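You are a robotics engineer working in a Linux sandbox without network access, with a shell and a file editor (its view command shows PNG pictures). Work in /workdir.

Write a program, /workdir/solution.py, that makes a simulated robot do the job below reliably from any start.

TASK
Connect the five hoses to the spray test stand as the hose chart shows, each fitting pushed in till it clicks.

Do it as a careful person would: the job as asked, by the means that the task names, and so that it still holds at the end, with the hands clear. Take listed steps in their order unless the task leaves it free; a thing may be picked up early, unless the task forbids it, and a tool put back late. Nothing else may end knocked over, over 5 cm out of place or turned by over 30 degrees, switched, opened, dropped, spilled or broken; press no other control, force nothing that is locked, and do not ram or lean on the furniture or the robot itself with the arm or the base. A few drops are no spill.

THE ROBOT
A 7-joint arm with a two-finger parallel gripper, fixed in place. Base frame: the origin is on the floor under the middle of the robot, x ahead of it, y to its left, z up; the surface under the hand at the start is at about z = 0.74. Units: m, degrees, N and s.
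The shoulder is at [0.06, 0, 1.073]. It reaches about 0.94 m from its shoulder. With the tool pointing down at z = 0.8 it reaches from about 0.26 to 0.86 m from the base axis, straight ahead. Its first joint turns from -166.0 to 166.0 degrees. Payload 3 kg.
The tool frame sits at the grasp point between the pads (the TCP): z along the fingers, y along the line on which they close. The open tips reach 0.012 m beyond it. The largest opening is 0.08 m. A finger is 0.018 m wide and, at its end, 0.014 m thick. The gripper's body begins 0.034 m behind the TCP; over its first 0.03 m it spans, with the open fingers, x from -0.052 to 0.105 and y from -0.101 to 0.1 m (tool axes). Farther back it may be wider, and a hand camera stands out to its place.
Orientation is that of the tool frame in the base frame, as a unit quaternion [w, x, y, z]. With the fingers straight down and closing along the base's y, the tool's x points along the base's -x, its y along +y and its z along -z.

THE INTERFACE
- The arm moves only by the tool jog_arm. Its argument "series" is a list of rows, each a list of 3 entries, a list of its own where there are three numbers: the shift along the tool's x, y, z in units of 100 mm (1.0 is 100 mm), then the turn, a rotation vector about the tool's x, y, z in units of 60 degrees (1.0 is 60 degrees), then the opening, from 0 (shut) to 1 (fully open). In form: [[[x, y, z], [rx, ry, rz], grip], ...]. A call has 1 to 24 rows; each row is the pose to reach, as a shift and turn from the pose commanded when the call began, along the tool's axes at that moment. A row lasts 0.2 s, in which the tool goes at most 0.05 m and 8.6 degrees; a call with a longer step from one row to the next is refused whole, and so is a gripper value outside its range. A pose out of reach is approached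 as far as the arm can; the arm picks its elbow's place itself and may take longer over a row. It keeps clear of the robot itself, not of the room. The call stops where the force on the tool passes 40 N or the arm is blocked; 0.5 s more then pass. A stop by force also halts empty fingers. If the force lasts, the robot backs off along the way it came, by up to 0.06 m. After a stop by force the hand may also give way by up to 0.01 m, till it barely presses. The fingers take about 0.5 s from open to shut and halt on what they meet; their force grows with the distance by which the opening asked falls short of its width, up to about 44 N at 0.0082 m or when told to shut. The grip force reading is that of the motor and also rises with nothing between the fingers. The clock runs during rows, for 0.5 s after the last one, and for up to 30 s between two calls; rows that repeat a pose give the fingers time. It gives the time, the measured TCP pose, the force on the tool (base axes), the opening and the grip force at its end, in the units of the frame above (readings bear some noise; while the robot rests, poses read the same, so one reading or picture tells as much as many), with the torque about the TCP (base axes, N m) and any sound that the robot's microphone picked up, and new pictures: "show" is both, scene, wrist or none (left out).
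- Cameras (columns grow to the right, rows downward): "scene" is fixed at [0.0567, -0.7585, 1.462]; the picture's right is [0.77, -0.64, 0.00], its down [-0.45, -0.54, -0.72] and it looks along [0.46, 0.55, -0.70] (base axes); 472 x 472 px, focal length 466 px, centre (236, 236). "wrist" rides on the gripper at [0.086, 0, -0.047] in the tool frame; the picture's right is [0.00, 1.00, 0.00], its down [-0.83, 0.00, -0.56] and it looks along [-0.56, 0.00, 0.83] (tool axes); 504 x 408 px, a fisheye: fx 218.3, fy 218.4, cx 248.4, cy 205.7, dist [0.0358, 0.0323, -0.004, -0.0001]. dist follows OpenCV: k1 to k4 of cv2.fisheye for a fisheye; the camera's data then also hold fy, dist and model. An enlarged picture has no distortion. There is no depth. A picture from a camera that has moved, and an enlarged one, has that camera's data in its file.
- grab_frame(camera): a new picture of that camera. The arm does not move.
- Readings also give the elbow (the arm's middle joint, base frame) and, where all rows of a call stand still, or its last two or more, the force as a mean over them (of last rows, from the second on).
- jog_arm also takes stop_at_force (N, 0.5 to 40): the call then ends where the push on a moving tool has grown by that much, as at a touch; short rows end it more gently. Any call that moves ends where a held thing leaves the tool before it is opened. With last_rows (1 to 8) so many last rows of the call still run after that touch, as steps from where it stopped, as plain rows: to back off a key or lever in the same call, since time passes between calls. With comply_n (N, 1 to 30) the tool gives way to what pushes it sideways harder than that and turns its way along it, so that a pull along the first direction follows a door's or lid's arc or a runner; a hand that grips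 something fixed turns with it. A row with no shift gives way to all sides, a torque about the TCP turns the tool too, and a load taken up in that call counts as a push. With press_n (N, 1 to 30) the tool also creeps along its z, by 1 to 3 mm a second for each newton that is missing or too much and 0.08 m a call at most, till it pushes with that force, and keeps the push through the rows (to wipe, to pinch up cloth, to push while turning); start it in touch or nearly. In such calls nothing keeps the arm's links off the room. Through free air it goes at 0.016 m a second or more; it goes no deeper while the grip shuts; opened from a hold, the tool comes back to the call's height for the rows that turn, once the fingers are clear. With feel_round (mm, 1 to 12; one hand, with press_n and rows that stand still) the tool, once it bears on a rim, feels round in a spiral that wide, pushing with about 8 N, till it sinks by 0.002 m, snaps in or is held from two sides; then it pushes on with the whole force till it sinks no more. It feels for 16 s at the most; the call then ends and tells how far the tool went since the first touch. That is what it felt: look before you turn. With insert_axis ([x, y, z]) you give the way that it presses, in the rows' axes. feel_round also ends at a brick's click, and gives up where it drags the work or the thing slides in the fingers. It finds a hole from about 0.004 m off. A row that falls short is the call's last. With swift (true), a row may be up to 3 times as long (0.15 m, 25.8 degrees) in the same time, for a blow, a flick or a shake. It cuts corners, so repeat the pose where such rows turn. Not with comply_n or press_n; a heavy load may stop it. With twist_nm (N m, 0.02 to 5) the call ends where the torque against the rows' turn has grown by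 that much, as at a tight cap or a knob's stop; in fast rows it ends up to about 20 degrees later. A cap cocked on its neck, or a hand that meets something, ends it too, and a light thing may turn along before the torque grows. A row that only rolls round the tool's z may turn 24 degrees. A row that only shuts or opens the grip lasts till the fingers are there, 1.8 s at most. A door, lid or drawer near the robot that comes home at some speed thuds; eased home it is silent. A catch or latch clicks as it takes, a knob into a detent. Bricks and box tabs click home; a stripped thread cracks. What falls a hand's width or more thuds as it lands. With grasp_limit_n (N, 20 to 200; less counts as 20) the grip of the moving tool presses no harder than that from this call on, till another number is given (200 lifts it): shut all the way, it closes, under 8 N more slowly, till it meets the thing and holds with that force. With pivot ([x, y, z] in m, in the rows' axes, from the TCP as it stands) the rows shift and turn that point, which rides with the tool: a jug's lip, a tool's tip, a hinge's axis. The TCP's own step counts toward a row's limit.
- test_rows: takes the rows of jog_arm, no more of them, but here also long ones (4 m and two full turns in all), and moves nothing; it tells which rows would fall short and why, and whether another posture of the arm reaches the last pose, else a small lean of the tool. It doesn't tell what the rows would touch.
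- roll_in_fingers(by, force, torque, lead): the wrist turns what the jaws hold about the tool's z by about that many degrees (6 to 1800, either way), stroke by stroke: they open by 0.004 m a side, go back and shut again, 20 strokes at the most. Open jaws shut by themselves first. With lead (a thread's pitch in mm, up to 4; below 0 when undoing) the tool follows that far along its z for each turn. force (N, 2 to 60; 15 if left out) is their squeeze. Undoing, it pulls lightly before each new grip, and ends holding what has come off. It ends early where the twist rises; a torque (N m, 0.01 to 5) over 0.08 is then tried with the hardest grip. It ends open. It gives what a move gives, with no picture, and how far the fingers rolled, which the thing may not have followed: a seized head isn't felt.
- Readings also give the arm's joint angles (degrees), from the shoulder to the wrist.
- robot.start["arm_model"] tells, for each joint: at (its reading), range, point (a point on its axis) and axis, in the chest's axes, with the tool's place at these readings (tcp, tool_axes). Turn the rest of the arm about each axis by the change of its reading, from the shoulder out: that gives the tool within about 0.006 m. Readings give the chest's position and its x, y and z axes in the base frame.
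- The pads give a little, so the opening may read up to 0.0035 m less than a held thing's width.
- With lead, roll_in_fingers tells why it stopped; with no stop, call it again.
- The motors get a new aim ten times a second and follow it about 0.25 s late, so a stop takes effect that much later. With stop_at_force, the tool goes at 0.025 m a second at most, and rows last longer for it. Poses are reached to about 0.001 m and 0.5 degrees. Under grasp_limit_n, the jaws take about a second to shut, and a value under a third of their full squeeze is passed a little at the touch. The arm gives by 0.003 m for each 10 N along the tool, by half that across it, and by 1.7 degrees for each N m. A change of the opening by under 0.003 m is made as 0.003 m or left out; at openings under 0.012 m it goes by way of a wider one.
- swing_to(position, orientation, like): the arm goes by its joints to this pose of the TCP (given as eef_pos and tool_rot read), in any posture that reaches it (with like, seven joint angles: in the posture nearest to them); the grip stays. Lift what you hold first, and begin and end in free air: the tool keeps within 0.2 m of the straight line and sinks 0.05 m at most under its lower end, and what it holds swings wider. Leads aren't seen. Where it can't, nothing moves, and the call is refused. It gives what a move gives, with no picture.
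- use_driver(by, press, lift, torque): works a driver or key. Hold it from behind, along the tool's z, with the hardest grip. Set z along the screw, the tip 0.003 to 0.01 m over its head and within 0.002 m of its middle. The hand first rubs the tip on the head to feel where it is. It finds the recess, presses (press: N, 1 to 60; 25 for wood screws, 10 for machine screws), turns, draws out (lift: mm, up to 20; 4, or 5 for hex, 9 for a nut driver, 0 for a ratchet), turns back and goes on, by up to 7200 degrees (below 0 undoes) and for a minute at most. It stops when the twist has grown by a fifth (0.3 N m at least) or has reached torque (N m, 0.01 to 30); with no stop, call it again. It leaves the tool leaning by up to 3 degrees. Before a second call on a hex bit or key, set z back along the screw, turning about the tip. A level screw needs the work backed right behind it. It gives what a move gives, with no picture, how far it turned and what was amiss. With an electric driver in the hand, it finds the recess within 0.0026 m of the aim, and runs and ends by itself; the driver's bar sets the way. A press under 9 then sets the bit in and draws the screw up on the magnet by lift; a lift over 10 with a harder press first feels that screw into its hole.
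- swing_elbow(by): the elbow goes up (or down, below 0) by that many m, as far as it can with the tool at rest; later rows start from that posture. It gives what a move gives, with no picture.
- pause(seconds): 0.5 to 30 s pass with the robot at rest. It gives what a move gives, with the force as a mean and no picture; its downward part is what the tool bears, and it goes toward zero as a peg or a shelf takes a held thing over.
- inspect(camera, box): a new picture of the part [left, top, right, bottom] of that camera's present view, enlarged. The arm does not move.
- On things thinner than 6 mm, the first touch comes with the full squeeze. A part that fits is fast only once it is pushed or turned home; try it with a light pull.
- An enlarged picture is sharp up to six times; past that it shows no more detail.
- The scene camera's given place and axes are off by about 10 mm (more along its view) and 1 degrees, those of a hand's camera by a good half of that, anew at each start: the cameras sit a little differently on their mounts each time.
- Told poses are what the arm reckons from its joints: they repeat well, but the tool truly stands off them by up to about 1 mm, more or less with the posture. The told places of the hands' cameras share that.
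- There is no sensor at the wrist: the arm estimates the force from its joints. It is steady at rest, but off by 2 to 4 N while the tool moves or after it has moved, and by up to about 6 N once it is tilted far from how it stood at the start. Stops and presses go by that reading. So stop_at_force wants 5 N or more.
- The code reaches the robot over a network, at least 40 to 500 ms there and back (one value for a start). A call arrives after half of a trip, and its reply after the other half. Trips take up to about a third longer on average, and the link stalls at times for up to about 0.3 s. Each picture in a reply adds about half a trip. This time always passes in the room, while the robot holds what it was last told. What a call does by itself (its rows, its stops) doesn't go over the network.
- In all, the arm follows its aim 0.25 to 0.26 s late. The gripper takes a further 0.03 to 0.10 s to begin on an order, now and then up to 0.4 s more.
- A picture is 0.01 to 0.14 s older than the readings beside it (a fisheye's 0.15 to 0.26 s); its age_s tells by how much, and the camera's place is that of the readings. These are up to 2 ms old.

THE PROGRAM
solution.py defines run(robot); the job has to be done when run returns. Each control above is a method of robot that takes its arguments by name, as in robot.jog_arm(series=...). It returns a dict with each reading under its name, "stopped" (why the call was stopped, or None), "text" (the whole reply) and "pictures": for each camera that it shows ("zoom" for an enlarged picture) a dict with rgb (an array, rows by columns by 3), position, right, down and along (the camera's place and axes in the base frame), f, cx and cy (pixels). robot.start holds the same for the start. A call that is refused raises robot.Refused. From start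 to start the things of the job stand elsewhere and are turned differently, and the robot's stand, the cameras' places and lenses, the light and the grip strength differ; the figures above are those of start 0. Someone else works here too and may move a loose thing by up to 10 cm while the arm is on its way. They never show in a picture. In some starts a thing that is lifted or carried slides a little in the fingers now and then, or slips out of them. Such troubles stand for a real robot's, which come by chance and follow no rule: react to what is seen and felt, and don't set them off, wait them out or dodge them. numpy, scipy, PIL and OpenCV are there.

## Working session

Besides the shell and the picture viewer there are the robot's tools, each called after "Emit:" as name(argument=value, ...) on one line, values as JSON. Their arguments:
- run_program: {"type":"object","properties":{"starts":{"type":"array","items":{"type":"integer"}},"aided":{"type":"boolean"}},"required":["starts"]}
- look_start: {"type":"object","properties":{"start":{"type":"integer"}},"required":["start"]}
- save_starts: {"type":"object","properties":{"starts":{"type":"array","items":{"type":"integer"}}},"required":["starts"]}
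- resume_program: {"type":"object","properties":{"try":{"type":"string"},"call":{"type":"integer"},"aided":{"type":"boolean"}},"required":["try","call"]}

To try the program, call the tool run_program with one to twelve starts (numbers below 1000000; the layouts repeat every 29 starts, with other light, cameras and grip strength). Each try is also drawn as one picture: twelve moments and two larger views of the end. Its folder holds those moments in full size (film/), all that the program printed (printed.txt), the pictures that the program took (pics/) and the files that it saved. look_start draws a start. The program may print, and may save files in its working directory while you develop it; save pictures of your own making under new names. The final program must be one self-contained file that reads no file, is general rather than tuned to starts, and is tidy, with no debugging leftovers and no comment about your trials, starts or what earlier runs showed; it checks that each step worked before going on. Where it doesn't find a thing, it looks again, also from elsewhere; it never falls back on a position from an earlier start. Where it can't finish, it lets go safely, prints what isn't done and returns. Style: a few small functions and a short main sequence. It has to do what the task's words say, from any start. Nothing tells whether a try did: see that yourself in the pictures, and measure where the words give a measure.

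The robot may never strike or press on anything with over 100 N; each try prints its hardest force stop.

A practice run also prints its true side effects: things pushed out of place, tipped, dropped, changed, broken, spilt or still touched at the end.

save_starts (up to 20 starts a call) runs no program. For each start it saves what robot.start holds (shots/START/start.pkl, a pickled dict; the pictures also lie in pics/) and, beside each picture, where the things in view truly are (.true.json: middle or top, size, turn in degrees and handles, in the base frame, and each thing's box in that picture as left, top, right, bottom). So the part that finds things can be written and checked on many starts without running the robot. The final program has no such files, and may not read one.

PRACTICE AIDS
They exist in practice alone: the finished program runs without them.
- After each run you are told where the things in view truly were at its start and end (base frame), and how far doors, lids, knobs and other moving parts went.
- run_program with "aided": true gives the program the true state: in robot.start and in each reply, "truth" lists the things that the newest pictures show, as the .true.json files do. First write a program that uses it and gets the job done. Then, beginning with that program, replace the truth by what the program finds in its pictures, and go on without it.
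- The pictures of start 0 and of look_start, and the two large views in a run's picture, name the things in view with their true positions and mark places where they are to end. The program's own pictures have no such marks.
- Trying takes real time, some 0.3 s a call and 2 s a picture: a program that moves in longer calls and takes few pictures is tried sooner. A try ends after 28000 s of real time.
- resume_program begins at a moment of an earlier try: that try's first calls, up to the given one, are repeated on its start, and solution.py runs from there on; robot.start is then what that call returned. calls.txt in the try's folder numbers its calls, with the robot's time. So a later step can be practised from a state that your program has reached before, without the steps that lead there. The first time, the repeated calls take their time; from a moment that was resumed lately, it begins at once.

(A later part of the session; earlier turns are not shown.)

Emit:
run_program(starts=[156,162,173,170,165,164,152,169,161,145,150,153])

```text
start 156: the program ran to its end; ended at 1043 s after 546 calls; force stops 0; side effects: none; picture: runs/030_start156/film.png
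truly, at the start (base frame, m): green hose middle [0.592, -0.084, 0.744]; green hose fitting middle [0.582, 0.046, 0.748], turned -120.0 degrees; green hose fitting middle [0.601, -0.214, 0.748], turned -108.0 degrees; blue hose middle [0.584, -0.268, 0.745]; blue hose fitting middle [0.55, -0.061, 0.748], turned -155.0 degrees; blue hose fitting middle [0.596, -0.477, 0.748], turned -86.0 degrees; red hose middle [0.568, -0.499, 0.743]; red hose fitting middle [0.61, -0.335, 0.748], turned 170.0 degrees; red hose fitting middle [0.54, -0.668, 0.748], turned -172.0 degrees; yellow hose middle [0.504, -0.294, 0.745]; yellow hose fitting middle [0.456, -0.067, 0.748], turned -178.0 degrees; yellow hose fitting middle [0.588, -0.514, 0.749], turned 1.0 degrees; yellow hose middle [0.454, -0.385, 0.743]; yellow hose fitting middle [0.429, -0.15, 0.748], turned -167.0 degrees; yellow hose fitting middle [0.48, -0.619, 0.748], turned -162.0 degrees
truly, at the end (base frame, m): green hose middle [0.551, -0.053, 0.768]; green hose fitting middle [0.62, -0.1, 0.776], turned 98.0 degrees; green hose fitting middle [0.62, -0.01, 0.776], turned 87.0 degrees; blue hose middle [0.528, -0.276, 0.759]; blue hose fitting middle [0.62, -0.15, 0.776], turned -89.0 degrees; blue hose fitting middle [0.62, -0.4, 0.776], turned 93.0 degrees; red hose middle [0.54, -0.358, 0.763]; red hose fitting middle [0.62, -0.45, 0.776], turned -88.0 degrees; red hose fitting middle [0.62, -0.27, 0.776], turned 91.0 degrees; yellow hose middle [0.508, -0.433, 0.755]; yellow hose fitting middle [0.62, -0.55, 0.776], turned 88.0 degrees; yellow hose fitting middle [0.62, -0.32, 0.776], turned 91.0 degrees; yellow hose middle [0.523, -0.071, 0.756]; yellow hose fitting middle [0.62, -0.22, 0.776],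 turned -92.0 degrees; yellow hose fitting middle [0.62, 0.08, 0.776], turned -37.0 degrees

start 162: the program ran to its end; ended at 745 s after 438 calls; force stops 0; side effects: none; picture: runs/030_start162/film.png
truly, at the start (base frame, m): green hose middle [0.005, 0.575, 0.744]; green hose fitting middle [-0.12, 0.611, 0.748], turned 79.0 degrees; green hose fitting middle [0.123, 0.522, 0.748], turned -121.0 degrees; blue hose middle [0.284, 0.599, 0.743]; blue hose fitting middle [0.078, 0.642, 0.748], turned -94.0 degrees; blue hose fitting middle [0.49, 0.557, 0.748], turned -94.0 degrees; red hose middle [0.464, 0.613, 0.746]; red hose fitting middle [0.309, 0.546, 0.748], turned 35.0 degrees; red hose fitting middle [0.63, 0.648, 0.748], turned -60.0 degrees; yellow hose middle [0.136, 0.48, 0.743]; yellow hose fitting middle [-0.099, 0.464, 0.748], turned -81.0 degrees; yellow hose fitting middle [0.371, 0.497, 0.748], turned -80.0 degrees; yellow hose middle [0.314, 0.421, 0.743]; yellow hose fitting middle [0.079, 0.406, 0.748], turned -81.0 degrees; yellow hose fitting middle [0.549, 0.436, 0.748], turned -80.0 degrees
truly, at the end (base frame, m): green hose middle [0.053, 0.601, 0.767]; green hose fitting middle [0.1, 0.67, 0.776], turned 2.0 degrees; green hose fitting middle [0.01, 0.67, 0.776], turned 179.0 degrees; blue hose middle [0.275, 0.578, 0.76]; blue hose fitting middle [0.15, 0.67, 0.776], turned 0.0 degrees; blue hose fitting middle [0.4, 0.671, 0.776], turned 163.0 degrees; red hose middle [0.358, 0.59, 0.763]; red hose fitting middle [0.45, 0.67, 0.776], turned 165.0 degrees; red hose fitting middle [0.27, 0.671, 0.776], turned -180.0 degrees; yellow hose middle [0.433, 0.559, 0.755]; yellow hose fitting middle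 [0.32, 0.671, 0.776], turned 1.0 degrees; yellow hose fitting middle [0.55, 0.671, 0.776], turned -92.0 degrees; yellow hose middle [0.068, 0.572, 0.757]; yellow hose fitting middle [-0.08, 0.67, 0.776], turned 1.0 degrees; yellow hose fitting middle [0.22, 0.671, 0.776], turned -19.0 degrees

start 173: the program ran to its end; ended at 755 s after 434 calls; force stops 0; side effects: none; picture: runs/030_start173/film.png
truly, at the start (base frame, m): green hose middle [-0.011, 0.598, 0.744]; green hose fitting middle [-0.138, 0.566, 0.748], turned -42.0 degrees; green hose fitting middle [0.115, 0.631, 0.748], turned -44.0 degrees; blue hose middle [0.257, 0.581, 0.743]; blue hose fitting middle [0.048, 0.604, 0.748], turned -87.0 degrees; blue hose fitting middle [0.466, 0.559, 0.748], turned -87.0 degrees; red hose middle [0.442, 0.59, 0.743]; red hose fitting middle [0.274, 0.621, 0.748], turned -87.0 degrees; red hose fitting middle [0.609, 0.558, 0.748], turned -85.0 degrees; yellow hose middle [0.188, 0.527, 0.743]; yellow hose fitting middle [-0.048, 0.531, 0.748], turned -86.0 degrees; yellow hose fitting middle [0.423, 0.523, 0.748], turned -85.0 degrees; yellow hose middle [0.267, 0.444, 0.743]; yellow hose fitting middle [0.032, 0.455, 0.748], turned -88.0 degrees; yellow hose fitting middle [0.502, 0.432, 0.748], turned -87.0 degrees
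truly, at the end (base frame, m): green hose middle [0.053, 0.601, 0.767]; green hose fitting middle [0.01, 0.67, 0.776], turned 0.0 degrees; green hose fitting middle [0.1, 0.67, 0.776], turned 177.0 degrees; blue hose middle [0.276, 0.577, 0.76]; blue hose fitting middle [0.15, 0.67, 0.776], turned 0.0 degrees; blue hose fitting middle [0.4, 0.67, 0.776], turned 8.0 degrees; red hose middle [0.358, 0.589, 0.763]; red hose fitting middle [0.27, 0.67, 0.776], turned 2.0 degrees; red hose fitting middle [0.45, 0.67, 0.776], turned -159.0 degrees; yellow hose middle [0.433, 0.559, 0.755]; yellow hose fitting middle [0.32, 0.67, 0.776], turned 2.0 degrees; yellow hose fitting middle [0.55, 0.67, 0.776], turned -99.0 degrees; yellow hose middle [0.068, 0.572, 0.757]; yellow hose fitting middle [-0.08, 0.67, 0.776], turned -7.0 degrees; yellow hose fitting middle [0.22, 0.67, 0.776], turned 32.0 degrees

start 170: the program ran to its end; ended at 822 s after 471 calls; force stops 0; side effects: none; picture: runs/030_start170/film.png
truly, at the start (base frame, m): green hose middle [0.037, 0.636, 0.746]; green hose fitting middle [-0.09, 0.658, 0.748], turned -55.0 degrees; green hose fitting middle [0.15, 0.576, 0.748], turned -41.0 degrees; blue hose middle [0.28, 0.547, 0.743]; blue hose fitting middle [0.072, 0.541, 0.748], turned -86.0 degrees; blue hose fitting middle [0.477, 0.608, 0.748], turned -52.0 degrees; red hose middle [0.407, 0.619, 0.743]; red hose fitting middle [0.237, 0.612, 0.748], turned -75.0 degrees; red hose fitting middle [0.578, 0.626, 0.748], turned -73.0 degrees; yellow hose middle [0.067, 0.633, 0.743]; yellow hose fitting middle [-0.167, 0.637, 0.748], turned -87.0 degrees; yellow hose fitting middle [0.301, 0.63, 0.748], turned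 -85.0 degrees; yellow hose middle [0.415, 0.496, 0.743]; yellow hose fitting middle [0.186, 0.441, 0.748], turned -73.0 degrees; yellow hose fitting middle [0.642, 0.558, 0.748], turned -70.0 degrees
truly, at the end (base frame, m): green hose middle [0.053, 0.601, 0.767]; green hose fitting middle [0.1, 0.67, 0.776], turned 18.0 degrees; green hose fitting middle [0.01, 0.67, 0.776], turned 178.0 degrees; blue hose middle [0.276, 0.578, 0.76]; blue hose fitting middle [0.4, 0.67, 0.776], turned -102.0 degrees; blue hose fitting middle [0.15, 0.67, 0.776], turned -178.0 degrees; red hose middle [0.358, 0.59, 0.763]; red hose fitting middle [0.27, 0.67, 0.776], turned -1.0 degrees; red hose fitting middle [0.45, 0.67, 0.776], turned -152.0 degrees; yellow hose middle [0.434, 0.559, 0.754]; yellow hose fitting middle [0.55, 0.67, 0.776], turned 2.0 degrees; yellow hose fitting middle [0.32, 0.67, 0.776], turned -21.0 degrees; yellow hose middle [0.069, 0.572, 0.757]; yellow hose fitting middle [0.22, 0.67, 0.776], turned -111.0 degrees; yellow hose fitting middle [-0.08, 0.67, 0.776], turned 170.0 degrees

start 165: the program ran to its end; ended at 906 s after 561 calls; force stops 0; side effects: none; picture: runs/030_start165/film.png
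truly, at the start (base frame, m): green hose middle [0.057, 0.552, 0.744]; green hose fitting middle [-0.072, 0.567, 0.748], turned -64.0 degrees; green hose fitting middle [0.187, 0.536, 0.748], turned -65.0 degrees; blue hose middle [0.334, 0.514, 0.743]; blue hose fitting middle [0.123, 0.513, 0.748], turned -80.0 degrees; blue hose fitting middle [0.544, 0.516, 0.748], turned -81.0 degrees; red hose middle [0.409, 0.597, 0.743]; red hose fitting middle [0.238, 0.597, 0.748], turned -76.0 degrees; red hose fitting middle [0.579, 0.597, 0.748], turned -74.0 degrees; yellow hose middle [0.38, 0.558, 0.743]; yellow hose fitting middle [0.148, 0.599, 0.748], turned -95.0 degrees; yellow hose fitting middle [0.612, 0.516, 0.748], turned -94.0 degrees; yellow hose middle [0.428, 0.417, 0.743]; yellow hose fitting middle [0.195, 0.384, 0.748], turned -77.0 degrees; yellow hose fitting middle [0.661, 0.45, 0.748], turned -76.0 degrees
truly, at the end (base frame, m): green hose middle [0.103, 0.551, 0.768]; green hose fitting middle [0.15, 0.62, 0.776], turned -71.0 degrees; green hose fitting middle [0.06, 0.62, 0.776], turned 179.0 degrees; blue hose middle [0.326, 0.528, 0.76]; blue hose fitting middle [0.45, 0.62, 0.776], turned -142.0 degrees; blue hose fitting middle [0.2, 0.62, 0.776], turned -179.0 degrees; red hose middle [0.408, 0.539, 0.763]; red hose fitting middle [0.32, 0.62, 0.776], turned -2.0 degrees; red hose fitting middle [0.5, 0.62, 0.776], turned 31.0 degrees; yellow hose middle [0.12, 0.521, 0.757]; yellow hose fitting middle [0.27, 0.62, 0.776], turned 180.0 degrees; yellow hose fitting middle [-0.03, 0.62, 0.776], turned -180.0 degrees; yellow hose middle [0.484, 0.509, 0.754]; yellow hose fitting middle [0.37, 0.62, 0.776], turned 3.0 degrees; yellow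 hose fitting middle [0.6, 0.62, 0.776], turned -175.0 degrees

start 164: the program ran to its end; ended at 986 s after 487 calls; force stops 0; side effects: none; picture: runs/030_start164/film.png
truly, at the start (base frame, m): green hose middle [-0.02, 0.631, 0.744]; green hose fitting middle [-0.15, 0.641, 0.748], turned -52.0 degrees; green hose fitting middle [0.111, 0.622, 0.748], turned -34.0 degrees; blue hose middle [0.194, 0.634, 0.743]; blue hose fitting middle [-0.008, 0.577, 0.748], turned -65.0 degrees; blue hose fitting middle [0.395, 0.698, 0.748], turned -65.0 degrees; red hose middle [0.415, 0.652, 0.746]; red hose fitting middle [0.256, 0.711, 0.748], turned -27.0 degrees; red hose fitting middle [0.581, 0.614, 0.748], turned -87.0 degrees; yellow hose middle [0.071, 0.529, 0.745]; yellow hose fitting middle [-0.158, 0.586, 0.748], turned -104.0 degrees; yellow hose fitting middle [0.301, 0.482, 0.748], turned -4.0 degrees; yellow hose middle [0.339, 0.48, 0.743]; yellow hose fitting middle [0.155, 0.38, 0.748], turned -23.0 degrees; yellow hose fitting middle [0.566, 0.469, 0.748], turned -99.0 degrees
truly, at the end (base frame, m): green hose middle [0.003, 0.651, 0.768]; green hose fitting middle [-0.04, 0.72, 0.776], turned 0.0 degrees; green hose fitting middle [0.05, 0.72, 0.776], turned 2.0 degrees; blue hose middle [0.224, 0.627, 0.76]; blue hose fitting middle [0.1, 0.72, 0.776], turned 0.0 degrees; blue hose fitting middle [0.35, 0.721, 0.776], turned 0.0 degrees; red hose middle [0.308, 0.64, 0.764]; red hose fitting middle [0.4, 0.721, 0.776], turned 3.0 degrees; red hose fitting middle [0.22, 0.72, 0.776], turned 176.0 degrees; yellow hose middle [0.383, 0.609, 0.755]; yellow hose fitting middle [0.5, 0.72, 0.776], turned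 148.0 degrees; yellow hose fitting middle [0.27, 0.72, 0.776], turned -178.0 degrees; yellow hose middle [0.019, 0.622, 0.757]; yellow hose fitting middle [-0.13, 0.72, 0.776], turned -9.0 degrees; yellow hose fitting middle [0.17, 0.72, 0.776], turned -178.0 degrees

start 152: the program ran to its end; ended at 720 s after 462 calls; force stops 0; side effects: none; picture: runs/030_start152/film.png
truly, at the start (base frame, m): green hose middle [0.475, -0.045, 0.749]; green hose fitting middle [0.543, 0.064, 0.748], turned -118.0 degrees; green hose fitting middle [0.377, -0.128, 0.749], turned -157.0 degrees; blue hose middle [0.502, -0.175, 0.743]; blue hose fitting middle [0.503, 0.035, 0.748], turned -168.0 degrees; blue hose fitting middle [0.5, -0.385, 0.748], turned -170.0 degrees; red hose middle [0.411, -0.398, 0.743]; red hose fitting middle [0.375, -0.232, 0.748], turned -145.0 degrees; red hose fitting middle [0.45, -0.564, 0.748], turned -144.0 degrees; yellow hose middle [0.406, -0.106, 0.745]; yellow hose fitting middle [0.42, 0.129, 0.748], turned 179.0 degrees; yellow hose fitting middle [0.368, -0.336, 0.749], turned -82.0 degrees; yellow hose middle [0.317, -0.267, 0.743]; yellow hose fitting middle [0.323, -0.031, 0.748], turned -176.0 degrees; yellow hose fitting middle [0.311, -0.502, 0.748], turned -176.0 degrees
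truly, at the end (base frame, m): green hose middle [0.501, -0.054, 0.766]; green hose fitting middle [0.57, -0.1, 0.776], turned -76.0 degrees; green hose fitting middle [0.57, -0.01, 0.776], turned 90.0 degrees; blue hose middle [0.478, -0.276, 0.76]; blue hose fitting middle [0.57, -0.15, 0.776], turned -92.0 degrees; blue hose fitting middle [0.57, -0.4, 0.776], turned 170.0 degrees; red hose middle [0.49, -0.359, 0.763]; red hose fitting middle [0.57, -0.45, 0.776], turned 18.0 degrees; red hose fitting middle [0.57, -0.27, 0.776], turned 89.0 degrees; yellow hose middle [0.459, -0.434, 0.755]; yellow hose fitting middle [0.57, -0.32, 0.776], turned -88.0 degrees; yellow hose fitting middle [0.57, -0.55, 0.776], turned 97.0 degrees; yellow hose middle [0.472, -0.069, 0.757]; yellow hose fitting middle [0.57, 0.08, 0.776], turned -91.0 degrees; yellow hose fitting middle [0.57, -0.22, 0.776], turned 98.0 degrees

start 169: the program ran to its end; ended at 1056 s after 566 calls; force stops 0; side effects: none; picture: runs/030_start169/film.png
truly, at the start (base frame, m): green hose middle [0.518, -0.055, 0.744]; green hose fitting middle [0.549, 0.072, 0.748], turned -161.0 degrees; green hose fitting middle [0.486, -0.182, 0.748], turned -162.0 degrees; blue hose middle [0.455, -0.321, 0.743]; blue hose fitting middle [0.449, -0.111, 0.748], turned -169.0 degrees; blue hose fitting middle [0.46, -0.532, 0.748], turned -170.0 degrees; red hose middle [0.506, -0.5, 0.743]; red hose fitting middle [0.467, -0.334, 0.748], turned -153.0 degrees; red hose fitting middle [0.544, -0.667, 0.748], turned -151.0 degrees; yellow hose middle [0.367, -0.351, 0.743]; yellow hose fitting middle [0.317, -0.121, 0.748], turned -163.0 degrees; yellow hose fitting middle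 [0.417, -0.581, 0.748], turned -162.0 degrees; yellow hose middle [0.423, -0.235, 0.743]; yellow hose fitting middle [0.425, 0.0, 0.748], turned -175.0 degrees; yellow hose fitting middle [0.421, -0.471, 0.748], turned -175.0 degrees
truly, at the end (base frame, m): green hose middle [0.501, -0.103, 0.768]; green hose fitting middle [0.57, -0.15, 0.776], turned -18.0 degrees; green hose fitting middle [0.57, -0.06, 0.776], turned 89.0 degrees; blue hose middle [0.478, -0.326, 0.759]; blue hose fitting middle [0.57, -0.2, 0.776], turned -90.0 degrees; blue hose fitting middle [0.57, -0.45, 0.776], turned 178.0 degrees; red hose middle [0.489, -0.408, 0.762]; red hose fitting middle [0.57, -0.32, 0.776], turned -89.0 degrees; red hose fitting middle [0.57, -0.5, 0.776], turned 150.0 degrees; yellow hose middle [0.472, -0.119, 0.756]; yellow hose fitting middle [0.57, 0.03, 0.776], turned -94.0 degrees; yellow hose fitting middle [0.57, -0.27, 0.776], turned 28.0 degrees; yellow hose middle [0.459, -0.483, 0.754]; yellow hose fitting middle [0.57, -0.37, 0.776], turned -87.0 degrees; yellow hose fitting middle [0.57, -0.6, 0.776], turned 164.0 degrees

start 161: the program ran to its end; ended at 858 s after 498 calls; force stops 0; side effects: none; picture: runs/030_start161/film.png
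truly, at the start (base frame, m): green hose middle [0.491, -0.093, 0.744]; green hose fitting middle [0.517, 0.035, 0.748], turned -158.0 degrees; green hose fitting middle [0.466, -0.221, 0.748], turned -159.0 degrees; blue hose middle [0.532, -0.405, 0.743]; blue hose fitting middle [0.535, -0.194, 0.748], turned -171.0 degrees; blue hose fitting middle [0.53, -0.615, 0.748], turned -172.0 degrees; red hose middle [0.487, -0.496, 0.743]; red hose fitting middle [0.478, -0.326, 0.748], turned -163.0 degrees; red hose fitting middle [0.495, -0.667, 0.748], turned -161.0 degrees; yellow hose middle [0.507, -0.3, 0.743]; yellow hose fitting middle [0.508, -0.064, 0.748], turned -175.0 degrees; yellow hose fitting middle [0.507, -0.535, 0.748], turned -174.0 degrees; yellow hose middle [0.397, -0.289, 0.743]; yellow hose fitting middle [0.449, -0.059, 0.748], turned 173.0 degrees; yellow hose fitting middle [0.346, -0.519, 0.748], turned 173.0 degrees
truly, at the end (base frame, m): green hose middle [0.501, -0.153, 0.768]; green hose fitting middle [0.57, -0.2, 0.776], turned 57.0 degrees; green hose fitting middle [0.57, -0.11, 0.776], turned 87.0 degrees; blue hose middle [0.478, -0.375, 0.76]; blue hose fitting middle [0.57, -0.25, 0.776], turned -91.0 degrees; blue hose fitting middle [0.57, -0.5, 0.776], turned -179.0 degrees; red hose middle [0.489, -0.458, 0.763]; red hose fitting middle [0.57, -0.55, 0.776], turned 77.0 degrees; red hose fitting middle [0.57, -0.37, 0.776], turned 90.0 degrees; yellow hose middle [0.459, -0.534, 0.754]; yellow hose fitting middle [0.57, -0.42, 0.776], turned -84.0 degrees; yellow hose fitting middle [0.57, -0.65, 0.776], turned 95.0 degrees; yellow hose middle [0.472, -0.168, 0.757]; yellow hose fitting middle [0.57, -0.02,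 0.776], turned -97.0 degrees; yellow hose fitting middle [0.57, -0.32, 0.776], turned 97.0 degrees

start 145: the program ran to its end; ended at 856 s after 470 calls; force stops 0; side effects: none; picture: runs/030_start145/film.png
truly, at the start (base frame, m): green hose middle [0.536, -0.166, 0.744]; green hose fitting middle [0.548, -0.036, 0.748], turned -130.0 degrees; green hose fitting middle [0.523, -0.296, 0.748], turned -170.0 degrees; blue hose middle [0.481, -0.276, 0.743]; blue hose fitting middle [0.504, -0.067, 0.748], turned -179.0 degrees; blue hose fitting middle [0.459, -0.485, 0.748], turned -177.0 degrees; red hose middle [0.506, -0.309, 0.743]; red hose fitting middle [0.527, -0.14, 0.748], turned -9.0 degrees; red hose fitting middle [0.494, -0.479, 0.748], turned -176.0 degrees; yellow hose middle [0.38, -0.226, 0.745]; yellow hose fitting middle [0.414, 0.005, 0.748], turned 176.0 degrees; yellow hose fitting middle [0.304, -0.444, 0.748], turned -118.0 degrees; yellow hose middle [0.328, -0.301, 0.743]; yellow hose fitting middle [0.283, -0.07, 0.748], turned -163.0 degrees; yellow hose fitting middle [0.357, -0.532, 0.748], turned -161.0 degrees; hose chart middle [0.834, -0.316, 0.873], turned -88.0 degrees
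truly, at the end (base frame, m): green hose middle [0.5, -0.053, 0.768]; green hose fitting middle [0.57, -0.01, 0.776], turned -96.0 degrees; green hose fitting middle [0.57, -0.1, 0.776], turned -4.0 degrees; blue hose middle [0.478, -0.276, 0.759]; blue hose fitting middle [0.57, -0.4, 0.776], turned -73.0 degrees; blue hose fitting middle [0.57, -0.15, 0.776], turned 92.0 degrees; red hose middle [0.49, -0.358, 0.763]; red hose fitting middle [0.57, -0.45, 0.776], turned -90.0 degrees; red hose fitting middle [0.57, -0.27, 0.776], turned 91.0 degrees; yellow hose middle [0.459, -0.433, 0.754]; yellow hose fitting middle [0.57, -0.32, 0.776], turned -87.0 degrees; yellow hose fitting middle [0.57, -0.55, 0.776], turned 153.0 degrees; yellow hose middle [0.472, -0.068, 0.757]; yellow hose fitting middle [0.57, 0.08, 0.777], turned -104.0 degrees; yellow hose fitting middle [0.57, -0.22, 0.776], turned -172.0 degrees

start 150: the program ran to its end; ended at 960 s after 532 calls; force stops 0; side effects: none; picture: runs/030_start150/film.png
truly, at the start (base frame, m): green hose middle [0.489, -0.044, 0.744]; green hose fitting middle [0.49, 0.087, 0.748], turned -138.0 degrees; green hose fitting middle [0.488, -0.174, 0.748], turned -140.0 degrees; blue hose middle [0.51, -0.274, 0.743]; blue hose fitting middle [0.501, -0.064, 0.748], turned -165.0 degrees; blue hose fitting middle [0.518, -0.484, 0.748], turned -167.0 degrees; red hose middle [0.558, -0.554, 0.743]; red hose fitting middle [0.529, -0.386, 0.748], turned -157.0 degrees; red hose fitting middle [0.574, -0.724, 0.748], turned -162.0 degrees; yellow hose middle [0.421, -0.288, 0.743]; yellow hose fitting middle [0.438, -0.053, 0.748], turned -179.0 degrees; yellow hose fitting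 middle [0.404, -0.523, 0.748], turned -178.0 degrees; yellow hose middle [0.361, -0.343, 0.743]; yellow hose fitting middle [0.379, -0.108, 0.748], turned -179.0 degrees; yellow hose fitting middle [0.343, -0.577, 0.748], turned -179.0 degrees
truly, at the end (base frame, m): green hose middle [0.501, -0.103, 0.768]; green hose fitting middle [0.57, -0.06, 0.777], turned -98.0 degrees; green hose fitting middle [0.57, -0.15, 0.776], turned 122.0 degrees; blue hose middle [0.477, -0.326, 0.759]; blue hose fitting middle [0.57, -0.45, 0.776], turned 89.0 degrees; blue hose fitting middle [0.57, -0.2, 0.776], turned 90.0 degrees; red hose middle [0.49, -0.408, 0.763]; red hose fitting middle [0.57, -0.5, 0.776], turned 36.0 degrees; red hose fitting middle [0.57, -0.32, 0.776], turned 90.0 degrees; yellow hose middle [0.459, -0.485, 0.754]; yellow hose fitting middle [0.57, -0.37, 0.776], turned -85.0 degrees; yellow hose fitting middle [0.57, -0.6, 0.776], turned -136.0 degrees; yellow hose middle [0.472, -0.119, 0.756]; yellow hose fitting middle [0.57, -0.27, 0.776], turned 1.0 degrees; yellow hose fitting middle [0.57, 0.03, 0.776], turned 86.0 degrees

start 153: the program ran to its end; ended at 807 s after 450 calls; force stops 0; side effects: none; picture: runs/030_start153/film.png
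truly, at the start (base frame, m): green hose middle [0.213, 0.596, 0.747]; green hose fitting middle [0.098, 0.656, 0.748], turned -25.0 degrees; green hose fitting middle [0.314, 0.515, 0.748], turned -6.0 degrees; blue hose middle [0.202, 0.604, 0.745]; blue hose fitting middle [-0.003, 0.563, 0.748], turned -80.0 degrees; blue hose fitting middle [0.404, 0.661, 0.748], turned 73.0 degrees; red hose middle [0.502, 0.535, 0.744]; red hose fitting middle [0.388, 0.412, 0.748], turned 136.0 degrees; red hose fitting middle [0.648, 0.613, 0.748], turned -76.0 degrees; yellow hose middle [0.267, 0.633, 0.743]; yellow hose fitting middle [0.033, 0.622, 0.748], turned -81.0 degrees; yellow hose fitting middle [0.501, 0.659, 0.748], turned -78.0 degrees; yellow hose middle [0.335, 0.432, 0.743]; yellow hose fitting middle [0.099, 0.442, 0.748], turned -87.0 degrees; yellow hose fitting middle [0.57, 0.423, 0.748], turned -87.0 degrees
truly, at the end (base frame, m): green hose middle [0.103, 0.601, 0.766]; green hose fitting middle [0.15, 0.67, 0.776], turned -1.0 degrees; green hose fitting middle [0.06, 0.67, 0.776], turned -176.0 degrees; blue hose middle [0.326, 0.578, 0.76]; blue hose fitting middle [0.45, 0.67, 0.776], turned -23.0 degrees; blue hose fitting middle [0.2, 0.67, 0.776], turned -176.0 degrees; red hose middle [0.411, 0.59, 0.768]; red hose fitting middle [0.5, 0.67, 0.776], turned -2.0 degrees; red hose fitting middle [0.32, 0.67, 0.776], turned 0.0 degrees; yellow hose middle [0.484, 0.559, 0.755]; yellow hose fitting middle [0.6, 0.67, 0.776], turned 2.0 degrees; yellow hose fitting middle [0.37, 0.67, 0.776], turned 174.0 degrees; yellow hose middle [0.119, 0.573, 0.757]; yellow hose fitting middle [-0.03, 0.67, 0.776], turned -3.0 degrees; yellow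 hose fitting middle [0.27, 0.67, 0.776], turned -158.0 degrees
```

```bash
cd /workdir; grep -H "PRINT S\|thud\|passed\|False" runs/030_start*/log.txt | cut -c1-220 | head -60; wc -l src/*.py
```

```text
runs/030_start150/log.txt: 310   573 PRINT Setback: a pose is out of reach
runs/030_start156/log.txt:  50    79 PRINT Setback: a pose is out of reach
runs/030_start156/log.txt:  77   158 PRINT Setback: a pose is out of reach
runs/030_start164/log.txt:  93   194 PRINT Setback: a pose is out of reach
runs/030_start164/log.txt: 112   247 PRINT Setback: the fingers stand 0 mm apart
runs/030_start164/log.txt: 128   278 PRINT Setback: the fingers stand 0 mm apart
runs/030_start165/log.txt: 201   351 PRINT Setback: something lies under the fingers
runs/030_start165/log.txt: 213   371 PRINT Setback: something lies under the fingers
runs/030_start169/log.txt: 114   224 PRINT Setback: a pose is out of reach
runs/030_start169/log.txt: 334   628      home False 15.8 [-0.  -1.7] 5 9 12 17 3 7 11 14 17 17 20 23 27 28 30 32 32 33 34 34 34 34 24 26 7 [-7. -6. -3.] j6 38
runs/030_start169/log.txt: 342   655 PRINT Setback: the fitting did not click
   49 src/00_head.py
   83 src/10_geom.py
  155 src/20_arm.py
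   90 src/30_stand.py
  247 src/40_map.py
  237 src/50_plan.py
   78 src/55_survey.py
  181 src/60_act.py
  123 src/70_main.py
 1243 total
```

```bash
cd /workdir; cat src/00_head.py src/10_geom.py src/20_arm.py
```

```text
"""Connect the five hoses of the spray test stand.

Lengths are in m and angles in degrees. Once the stand is found, all places are given in its
frame: the origin lies on the table under the leftmost port, x points into the ports, y to the
left and z up. A heading is a direction in that frame; 0 points into the ports.
"""
import itertools
from collections import namedtuple
from dataclasses import dataclass, replace

import cv2
import numpy as np
from scipy import ndimage, optimize
from scipy.spatial.transform import Rotation

# The stand: its ports from left to right, and its parts as (x0, x1, y0, y1, top, colour).
PORT_NAMES = ["LEFT IN", "TANK OUT", "FILTER IN", "FILTER OUT", "METER L", "METER IN", "METER R",
              "PUMP IN", "PUMP OUT", "RIGHT IN"]
PORT_HEIGHT = 0.036
PORTS = np.array([[0, -y / 1000, PORT_HEIGHT] for y in (0, 90, 180, 230, 300, 350, 400, 480, 530, 630)])
WOOD, STEEL, WHITE, BLACK = (150, 110, 65), (115, 115, 115), (205, 200, 185), (35, 35, 35)
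PARTS = [(0.004, 0.125, -0.700, 0.070, 0.012, STEEL),
         (0.008, 0.050, -0.021, 0.021, 0.068, BLACK),
         (0.008, 0.100, -0.136, -0.044, 0.132, WHITE),
         (0.037, 0.071, -0.107, -0.073, 0.142, BLACK),
         (0.008, 0.050, -0.251, -0.159, 0.068, STEEL),
         (0.065, 0.101, -0.223, -0.187, 0.108, (35, 65, 160)),
         (0.008, 0.050, -0.421, -0.279, 0.068, BLACK),
         (0.008, 0.050, -0.551, -0.459, 0.068, STEEL),
         (0.050, 0.110, -0.526, -0.484, 0.062, BLACK),
         (0.008, 0.050, -0.651, -0.609, 0.068, BLACK)]
LABELS = [(0.014, 0.032, -y - w, -y + w, 0.0685, WHITE)
          for y, w in ((0, 0.016), (0.205, 0.03), (0.35, 0.03), (0.505, 0.03), (0.63, 0.016))]
TABLE_GUESS, TABLE_FRONT, TABLE_LEFT = 0.74, -0.358, 0.365

# The arm in the base frame, and the hand in the tool's axes.
SHOULDER, ARM_STIFFNESS = np.array([0.06, 0.0, 1.073]), 3000
FULL_OPENING, FITTING_OPENING = 0.08, 0.024
TIP_GAP, CLEAR_HEIGHT = 0.001, 0.17
CAMERA = np.array([0.086, 0.0, -0.047])
CAMERA_AXES = np.array([[0.0, 1.0, 0.0], [-0.827, 0.0, -0.562], [-0.562, 0.0, 0.827]]).T

# The hoses. A tint is a colour's (red / green, green / blue) in logarithms, taken against the table's wood.
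CHART = [("yellow", 6, 9), ("red", 5, 8), ("blue", 3, 7), ("green", 1, 2), ("yellow", 0, 4)]
HOSE_LENGTH = {"green": 0.216, "blue": 0.376, "red": 0.296, "yellow": 0.427}
TINTS = {"green": (-1.0, 0.31), "blue": (-0.65, -0.9), "red": (0.83, -0.22), "yellow": (0.0, 0.93),
         "grey": (-0.2, -0.33), "wood": (0.0, 0.0)}
LAYER = {name: index for index, name in enumerate(TINTS)}
HOSE_RADIUS, FITTING_RADIUS, FITTING_LENGTH, NIPPLE = 0.003, 0.0075, 0.045, 0.013


# ---------------------------------------------------------------- geometry and cameras

def turn(axis, degrees):
    """The matrix, or the matrices, of turns about the x, y or z axis."""
    i, j = {"x": (1, 2), "y": (2, 0), "z": (0, 1)}[axis]
    matrix = np.tile(np.eye(3), (*np.shape(degrees), 1, 1))
    matrix[..., i, i] = matrix[..., j, j] = np.cos(np.radians(degrees))
    matrix[..., j, i] = np.sin(np.radians(degrees))
    matrix[..., i, j] = -matrix[..., j, i]
    return matrix


def direction(heading):
    return turn("z", heading)[..., 0]


def length(vectors):
    return np.linalg.norm(vectors, axis=-1)


def heading_of(vector):
    return np.degrees(np.arctan2(vector[..., 1], vector[..., 0]))


def wrap(angle, low=-180.0):
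    return (angle - low) % 360 + low


def up(height):
    return np.array([0.0, 0.0, height])


def grid(xs, ys, z):
    """Points of a level plane, with x along the rows and y along the columns."""
    return np.stack(np.broadcast_arrays(xs[:, None], ys[None, :], z), -1)


@dataclass
class Frame:
    origin: np.ndarray
    yaw: float

    def __post_init__(self):
        self.axes = turn("z", self.yaw)

    def to_base(self, points):
        return self.origin + points @ self.axes.T

    def from_base(self, points):
        return (points - self.origin) @ self.axes


BASE = Frame(np.zeros(3), 0.0)


class View:
    """A picture with its camera placed in a frame; mount is the camera's shift and turn on its mount."""

    def __init__(self, picture, frame=BASE, mount=np.zeros(6)):
        self.picture, self.rgb = picture, picture["rgb"]
        axes = Rotation.from_matrix(np.array([picture[k] for k in ("right", "down", "along")]).T).as_matrix()
        self.position = frame.from_base(picture["position"] + axes @ mount[:3])
        self.axes = frame.axes.T @ axes @ Rotation.from_rotvec(mount[3:]).as_matrix()

    def project(self, points):
        local = (points - self.position) @ self.axes
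        flat = local[..., :2] / np.maximum(local[..., 2:], 1e-4)
        if "dist" in self.picture:
            radius = np.maximum(np.linalg.norm(flat, axis=-1, keepdims=True), 1e-9)
            angle = np.arctan(radius)
            flat = flat / radius * angle * np.polyval([*self.picture["dist"][::-1], 1], angle ** 2)
        return flat * self.picture["f"] + (self.picture["cx"], self.picture["cy"])

    def shows(self, points, border=0):
        pixels = self.project(points)
        return ((pixels > border) & (pixels < np.array(self.rgb.shape[1::-1]) - border)).all(-1)

    def sample(self, points, image=None):
        """The colours at a two-dimensional array of points."""
        pixels = (self.project(points) - 0.5).astype(np.float32)
        return cv2.remap(self.rgb if image is None else image, pixels[..., 0], pixels[..., 1], cv2.INTER_LINEAR)


# ---------------------------------------------------------------- the arm

OUT_OF_REACH = "a pose is out of reach"


class Trouble(Exception):
    """A step did not work out; the job goes on from a fresh look."""


@dataclass
class Pose:
    """The hand's place. Its camera is behind it along heading; it rolls about that line, and its
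    fingers lean forward by tilt."""
    position: np.ndarray
    heading: float = 0.0
    tilt: float = 0.0
    roll: float = 0.0

    @property
    def axes(self):
        return turn("z", self.heading) @ turn("x", self.roll) @ turn("y", 180 - self.tilt)

    def shifted(self, by):
        return replace(self, position=self.position + by)

    def at_height(self, z):
        return self.shifted(up(z - self.position[2]))


def camera_at(position, heading, tilt):
    """The pose that puts the hand's camera at this position."""
    pose = Pose(np.array(position, float), heading, tilt)
    return pose.shifted(-pose.axes @ CAMERA)


class Arm:
    def __init__(self, robot):
        self.robot, self.reading = robot, robot.start
        self.frame, self.mount = BASE, np.zeros(6)
        self.opening = FULL_OPENING
        self.wide_picture = robot.start["pictures"].get("wrist")

    @property
    def position(self):
        return self.frame.from_base(np.array(self.reading["eef_pos"]))

    @property
    def axes(self):
        return self.frame.axes.T @ Rotation.from_quat(self.reading["tool_rot"], scalar_first=True).as_matrix()

    @property
    def pose(self):
        heading, roll, pitch = Rotation.from_matrix(self.axes).as_euler("ZXY", degrees=True)
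        return Pose(self.position, heading, wrap(180 - pitch), roll)

    @property
    def force(self):
        return np.array(self.reading.get("mean force", self.reading["force"])) @ self.frame.axes

    @property
    def width(self):
        return self.reading["width"]

    def bearing(self, position):
        """The heading from the robot's base toward a position."""
        return heading_of(position - self.frame.from_base(np.zeros(3)))

    def unwound(self, pose):
        """The pose's heading, counted the way round that the last joint can turn to it."""
        return wrap(pose.heading, self.bearing(pose.position) - 135)

    def near_mast(self, *poses):
        """Whether a way through these poses may catch the elbow on the mast behind the robot's shoulder."""
        places = self.frame.to_base(np.array([pose.position for pose in poses]))
        return places[:, 0].min() < 0 and np.abs(places[:, 1]).min() < 0.42

    def reaches(self, pose):
        """Whether the wrist's distance from the shoulder, the last joint's angle and the mast allow this pose."""
        along, *across = ((pose.position - self.frame.from_base(SHOULDER)) @ pose.axes)[::-1]
        span = np.hypot(along - 0.2104, np.hypot(*across) - 0.088)
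        twist = self.unwound(pose) - self.bearing(pose.position)
        return 0.222 < span < 0.705 and -110 < twist < 200 and not self.near_mast(pose)

    def within_reach(self, pose):
        """The pose itself, or else the nearest one farther from or nearer to the robot that the arm reaches."""
        shifts = sorted(np.arange(-0.1, 0.101, 0.01), key=abs)
        options = [pose.shifted(shift * direction(self.bearing(pose.position))) for shift in shifts]
        return next(filter(self.reaches, options), pose)

    def between(self, start, goal, step):
        """Poses along the straight way from start to goal, which is the last of them."""
        here, there = (np.r_[p.position, self.unwound(p), p.tilt, p.roll] for p in (start, goal))
        count = np.ceil(max(length((there - here)[:3]) / step, length((there - here)[3:]) / 7.5, 1))
        return [Pose(p[:3], *p[3:]) for p in np.linspace(here, there, int(count) + 1)[1:]]

    def jog(self, shifts, turns=None, **options):
        """One call of jog_arm, with shifts and turns (rotation vectors) in the tool's axes."""
        turns = np.zeros((len(shifts), 3)) if turns is None else turns
        rows = [[(np.array(s) * 10).tolist(), (np.array(t) / 60).tolist(), self.opening / FULL_OPENING]
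                for s, t in zip(shifts, turns)]
        self.reading = self.robot.jog_arm(series=rows, **options)
        return OUT_OF_REACH if "out of reach" in self.reading["text"] else self.reading["stopped"]

    def travel(self, *goals, step=0.04, **options):
        """Go by straight lines through these poses; tells why the move was stopped, or None."""
        poses = [pose for start, goal in zip((self.pose, *goals), goals) for pose in self.between(start, goal, step)]
        for first in range(0, len(poses), 24):
            position, axes, rows = self.position, self.axes, poses[first:first + 24]
            stopped = self.jog([(p.position - position) @ axes for p in rows],
                               [Rotation.from_matrix(axes.T @ p.axes).as_rotvec(degrees=True) for p in rows], **options)
            if stopped:
                return stopped

    def move(self, *goals, **options):
        stopped = self.travel(*goals, **options)
        if stopped:
            raise Trouble(stopped)

    def settle(self, goal):
        """Take out what is left between the hand and a pose that it has just gone to."""
        for _ in range(2):
            if length(goal.position - self.position) > 0.0005:
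                self.move(goal)

    def swing(self, goal):
        """Go to a pose in free air: by the joints, ending with the elbow up, or else in a straight line."""
        place = self.frame.to_base(goal.position)
        shoulder = heading_of(place)
        like = [shoulder, 15, 0, 130, 0, 35, self.bearing(goal.position) - self.unwound(goal)]
        orientation = Rotation.from_matrix(self.frame.axes @ goal.axes).as_quat(scalar_first=True)
        try:
            self.reading = self.robot.swing_to(position=place.tolist(), orientation=orientation.tolist(), like=like)
        except self.robot.Refused:
            return self.move(goal)
        if self.reading["stopped"]:
            raise Trouble(self.reading["stopped"])

    def rest(self):
        self.jog(np.zeros((1, 3)))

    def grip(self, opening, **options):
        self.opening = opening
        self.jog(np.zeros((2, 3)), **options)

    def look(self, points):
        """An enlarged picture of the hand's camera that takes in these points."""
        wide = dict(self.wide_picture, position=self.frame.to_base(self.position + self.axes @ CAMERA))
        wide.update(zip(("right", "down", "along"), (self.frame.axes @ self.axes @ CAMERA_AXES).T))
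        pixels = View(wide, self.frame, self.mount).project(np.reshape(points, (-1, 3)))
        size = wide["rgb"].shape[1::-1]
        box = np.r_[np.clip(pixels.min(0), 0, np.subtract(size, 20)), np.clip(pixels.max(0), 20, size)]
        picture = self.robot.inspect(camera="wrist", box=[int(round(b)) for b in box])["pictures"]["zoom"]
        return View(picture, self.frame, self.mount)
```

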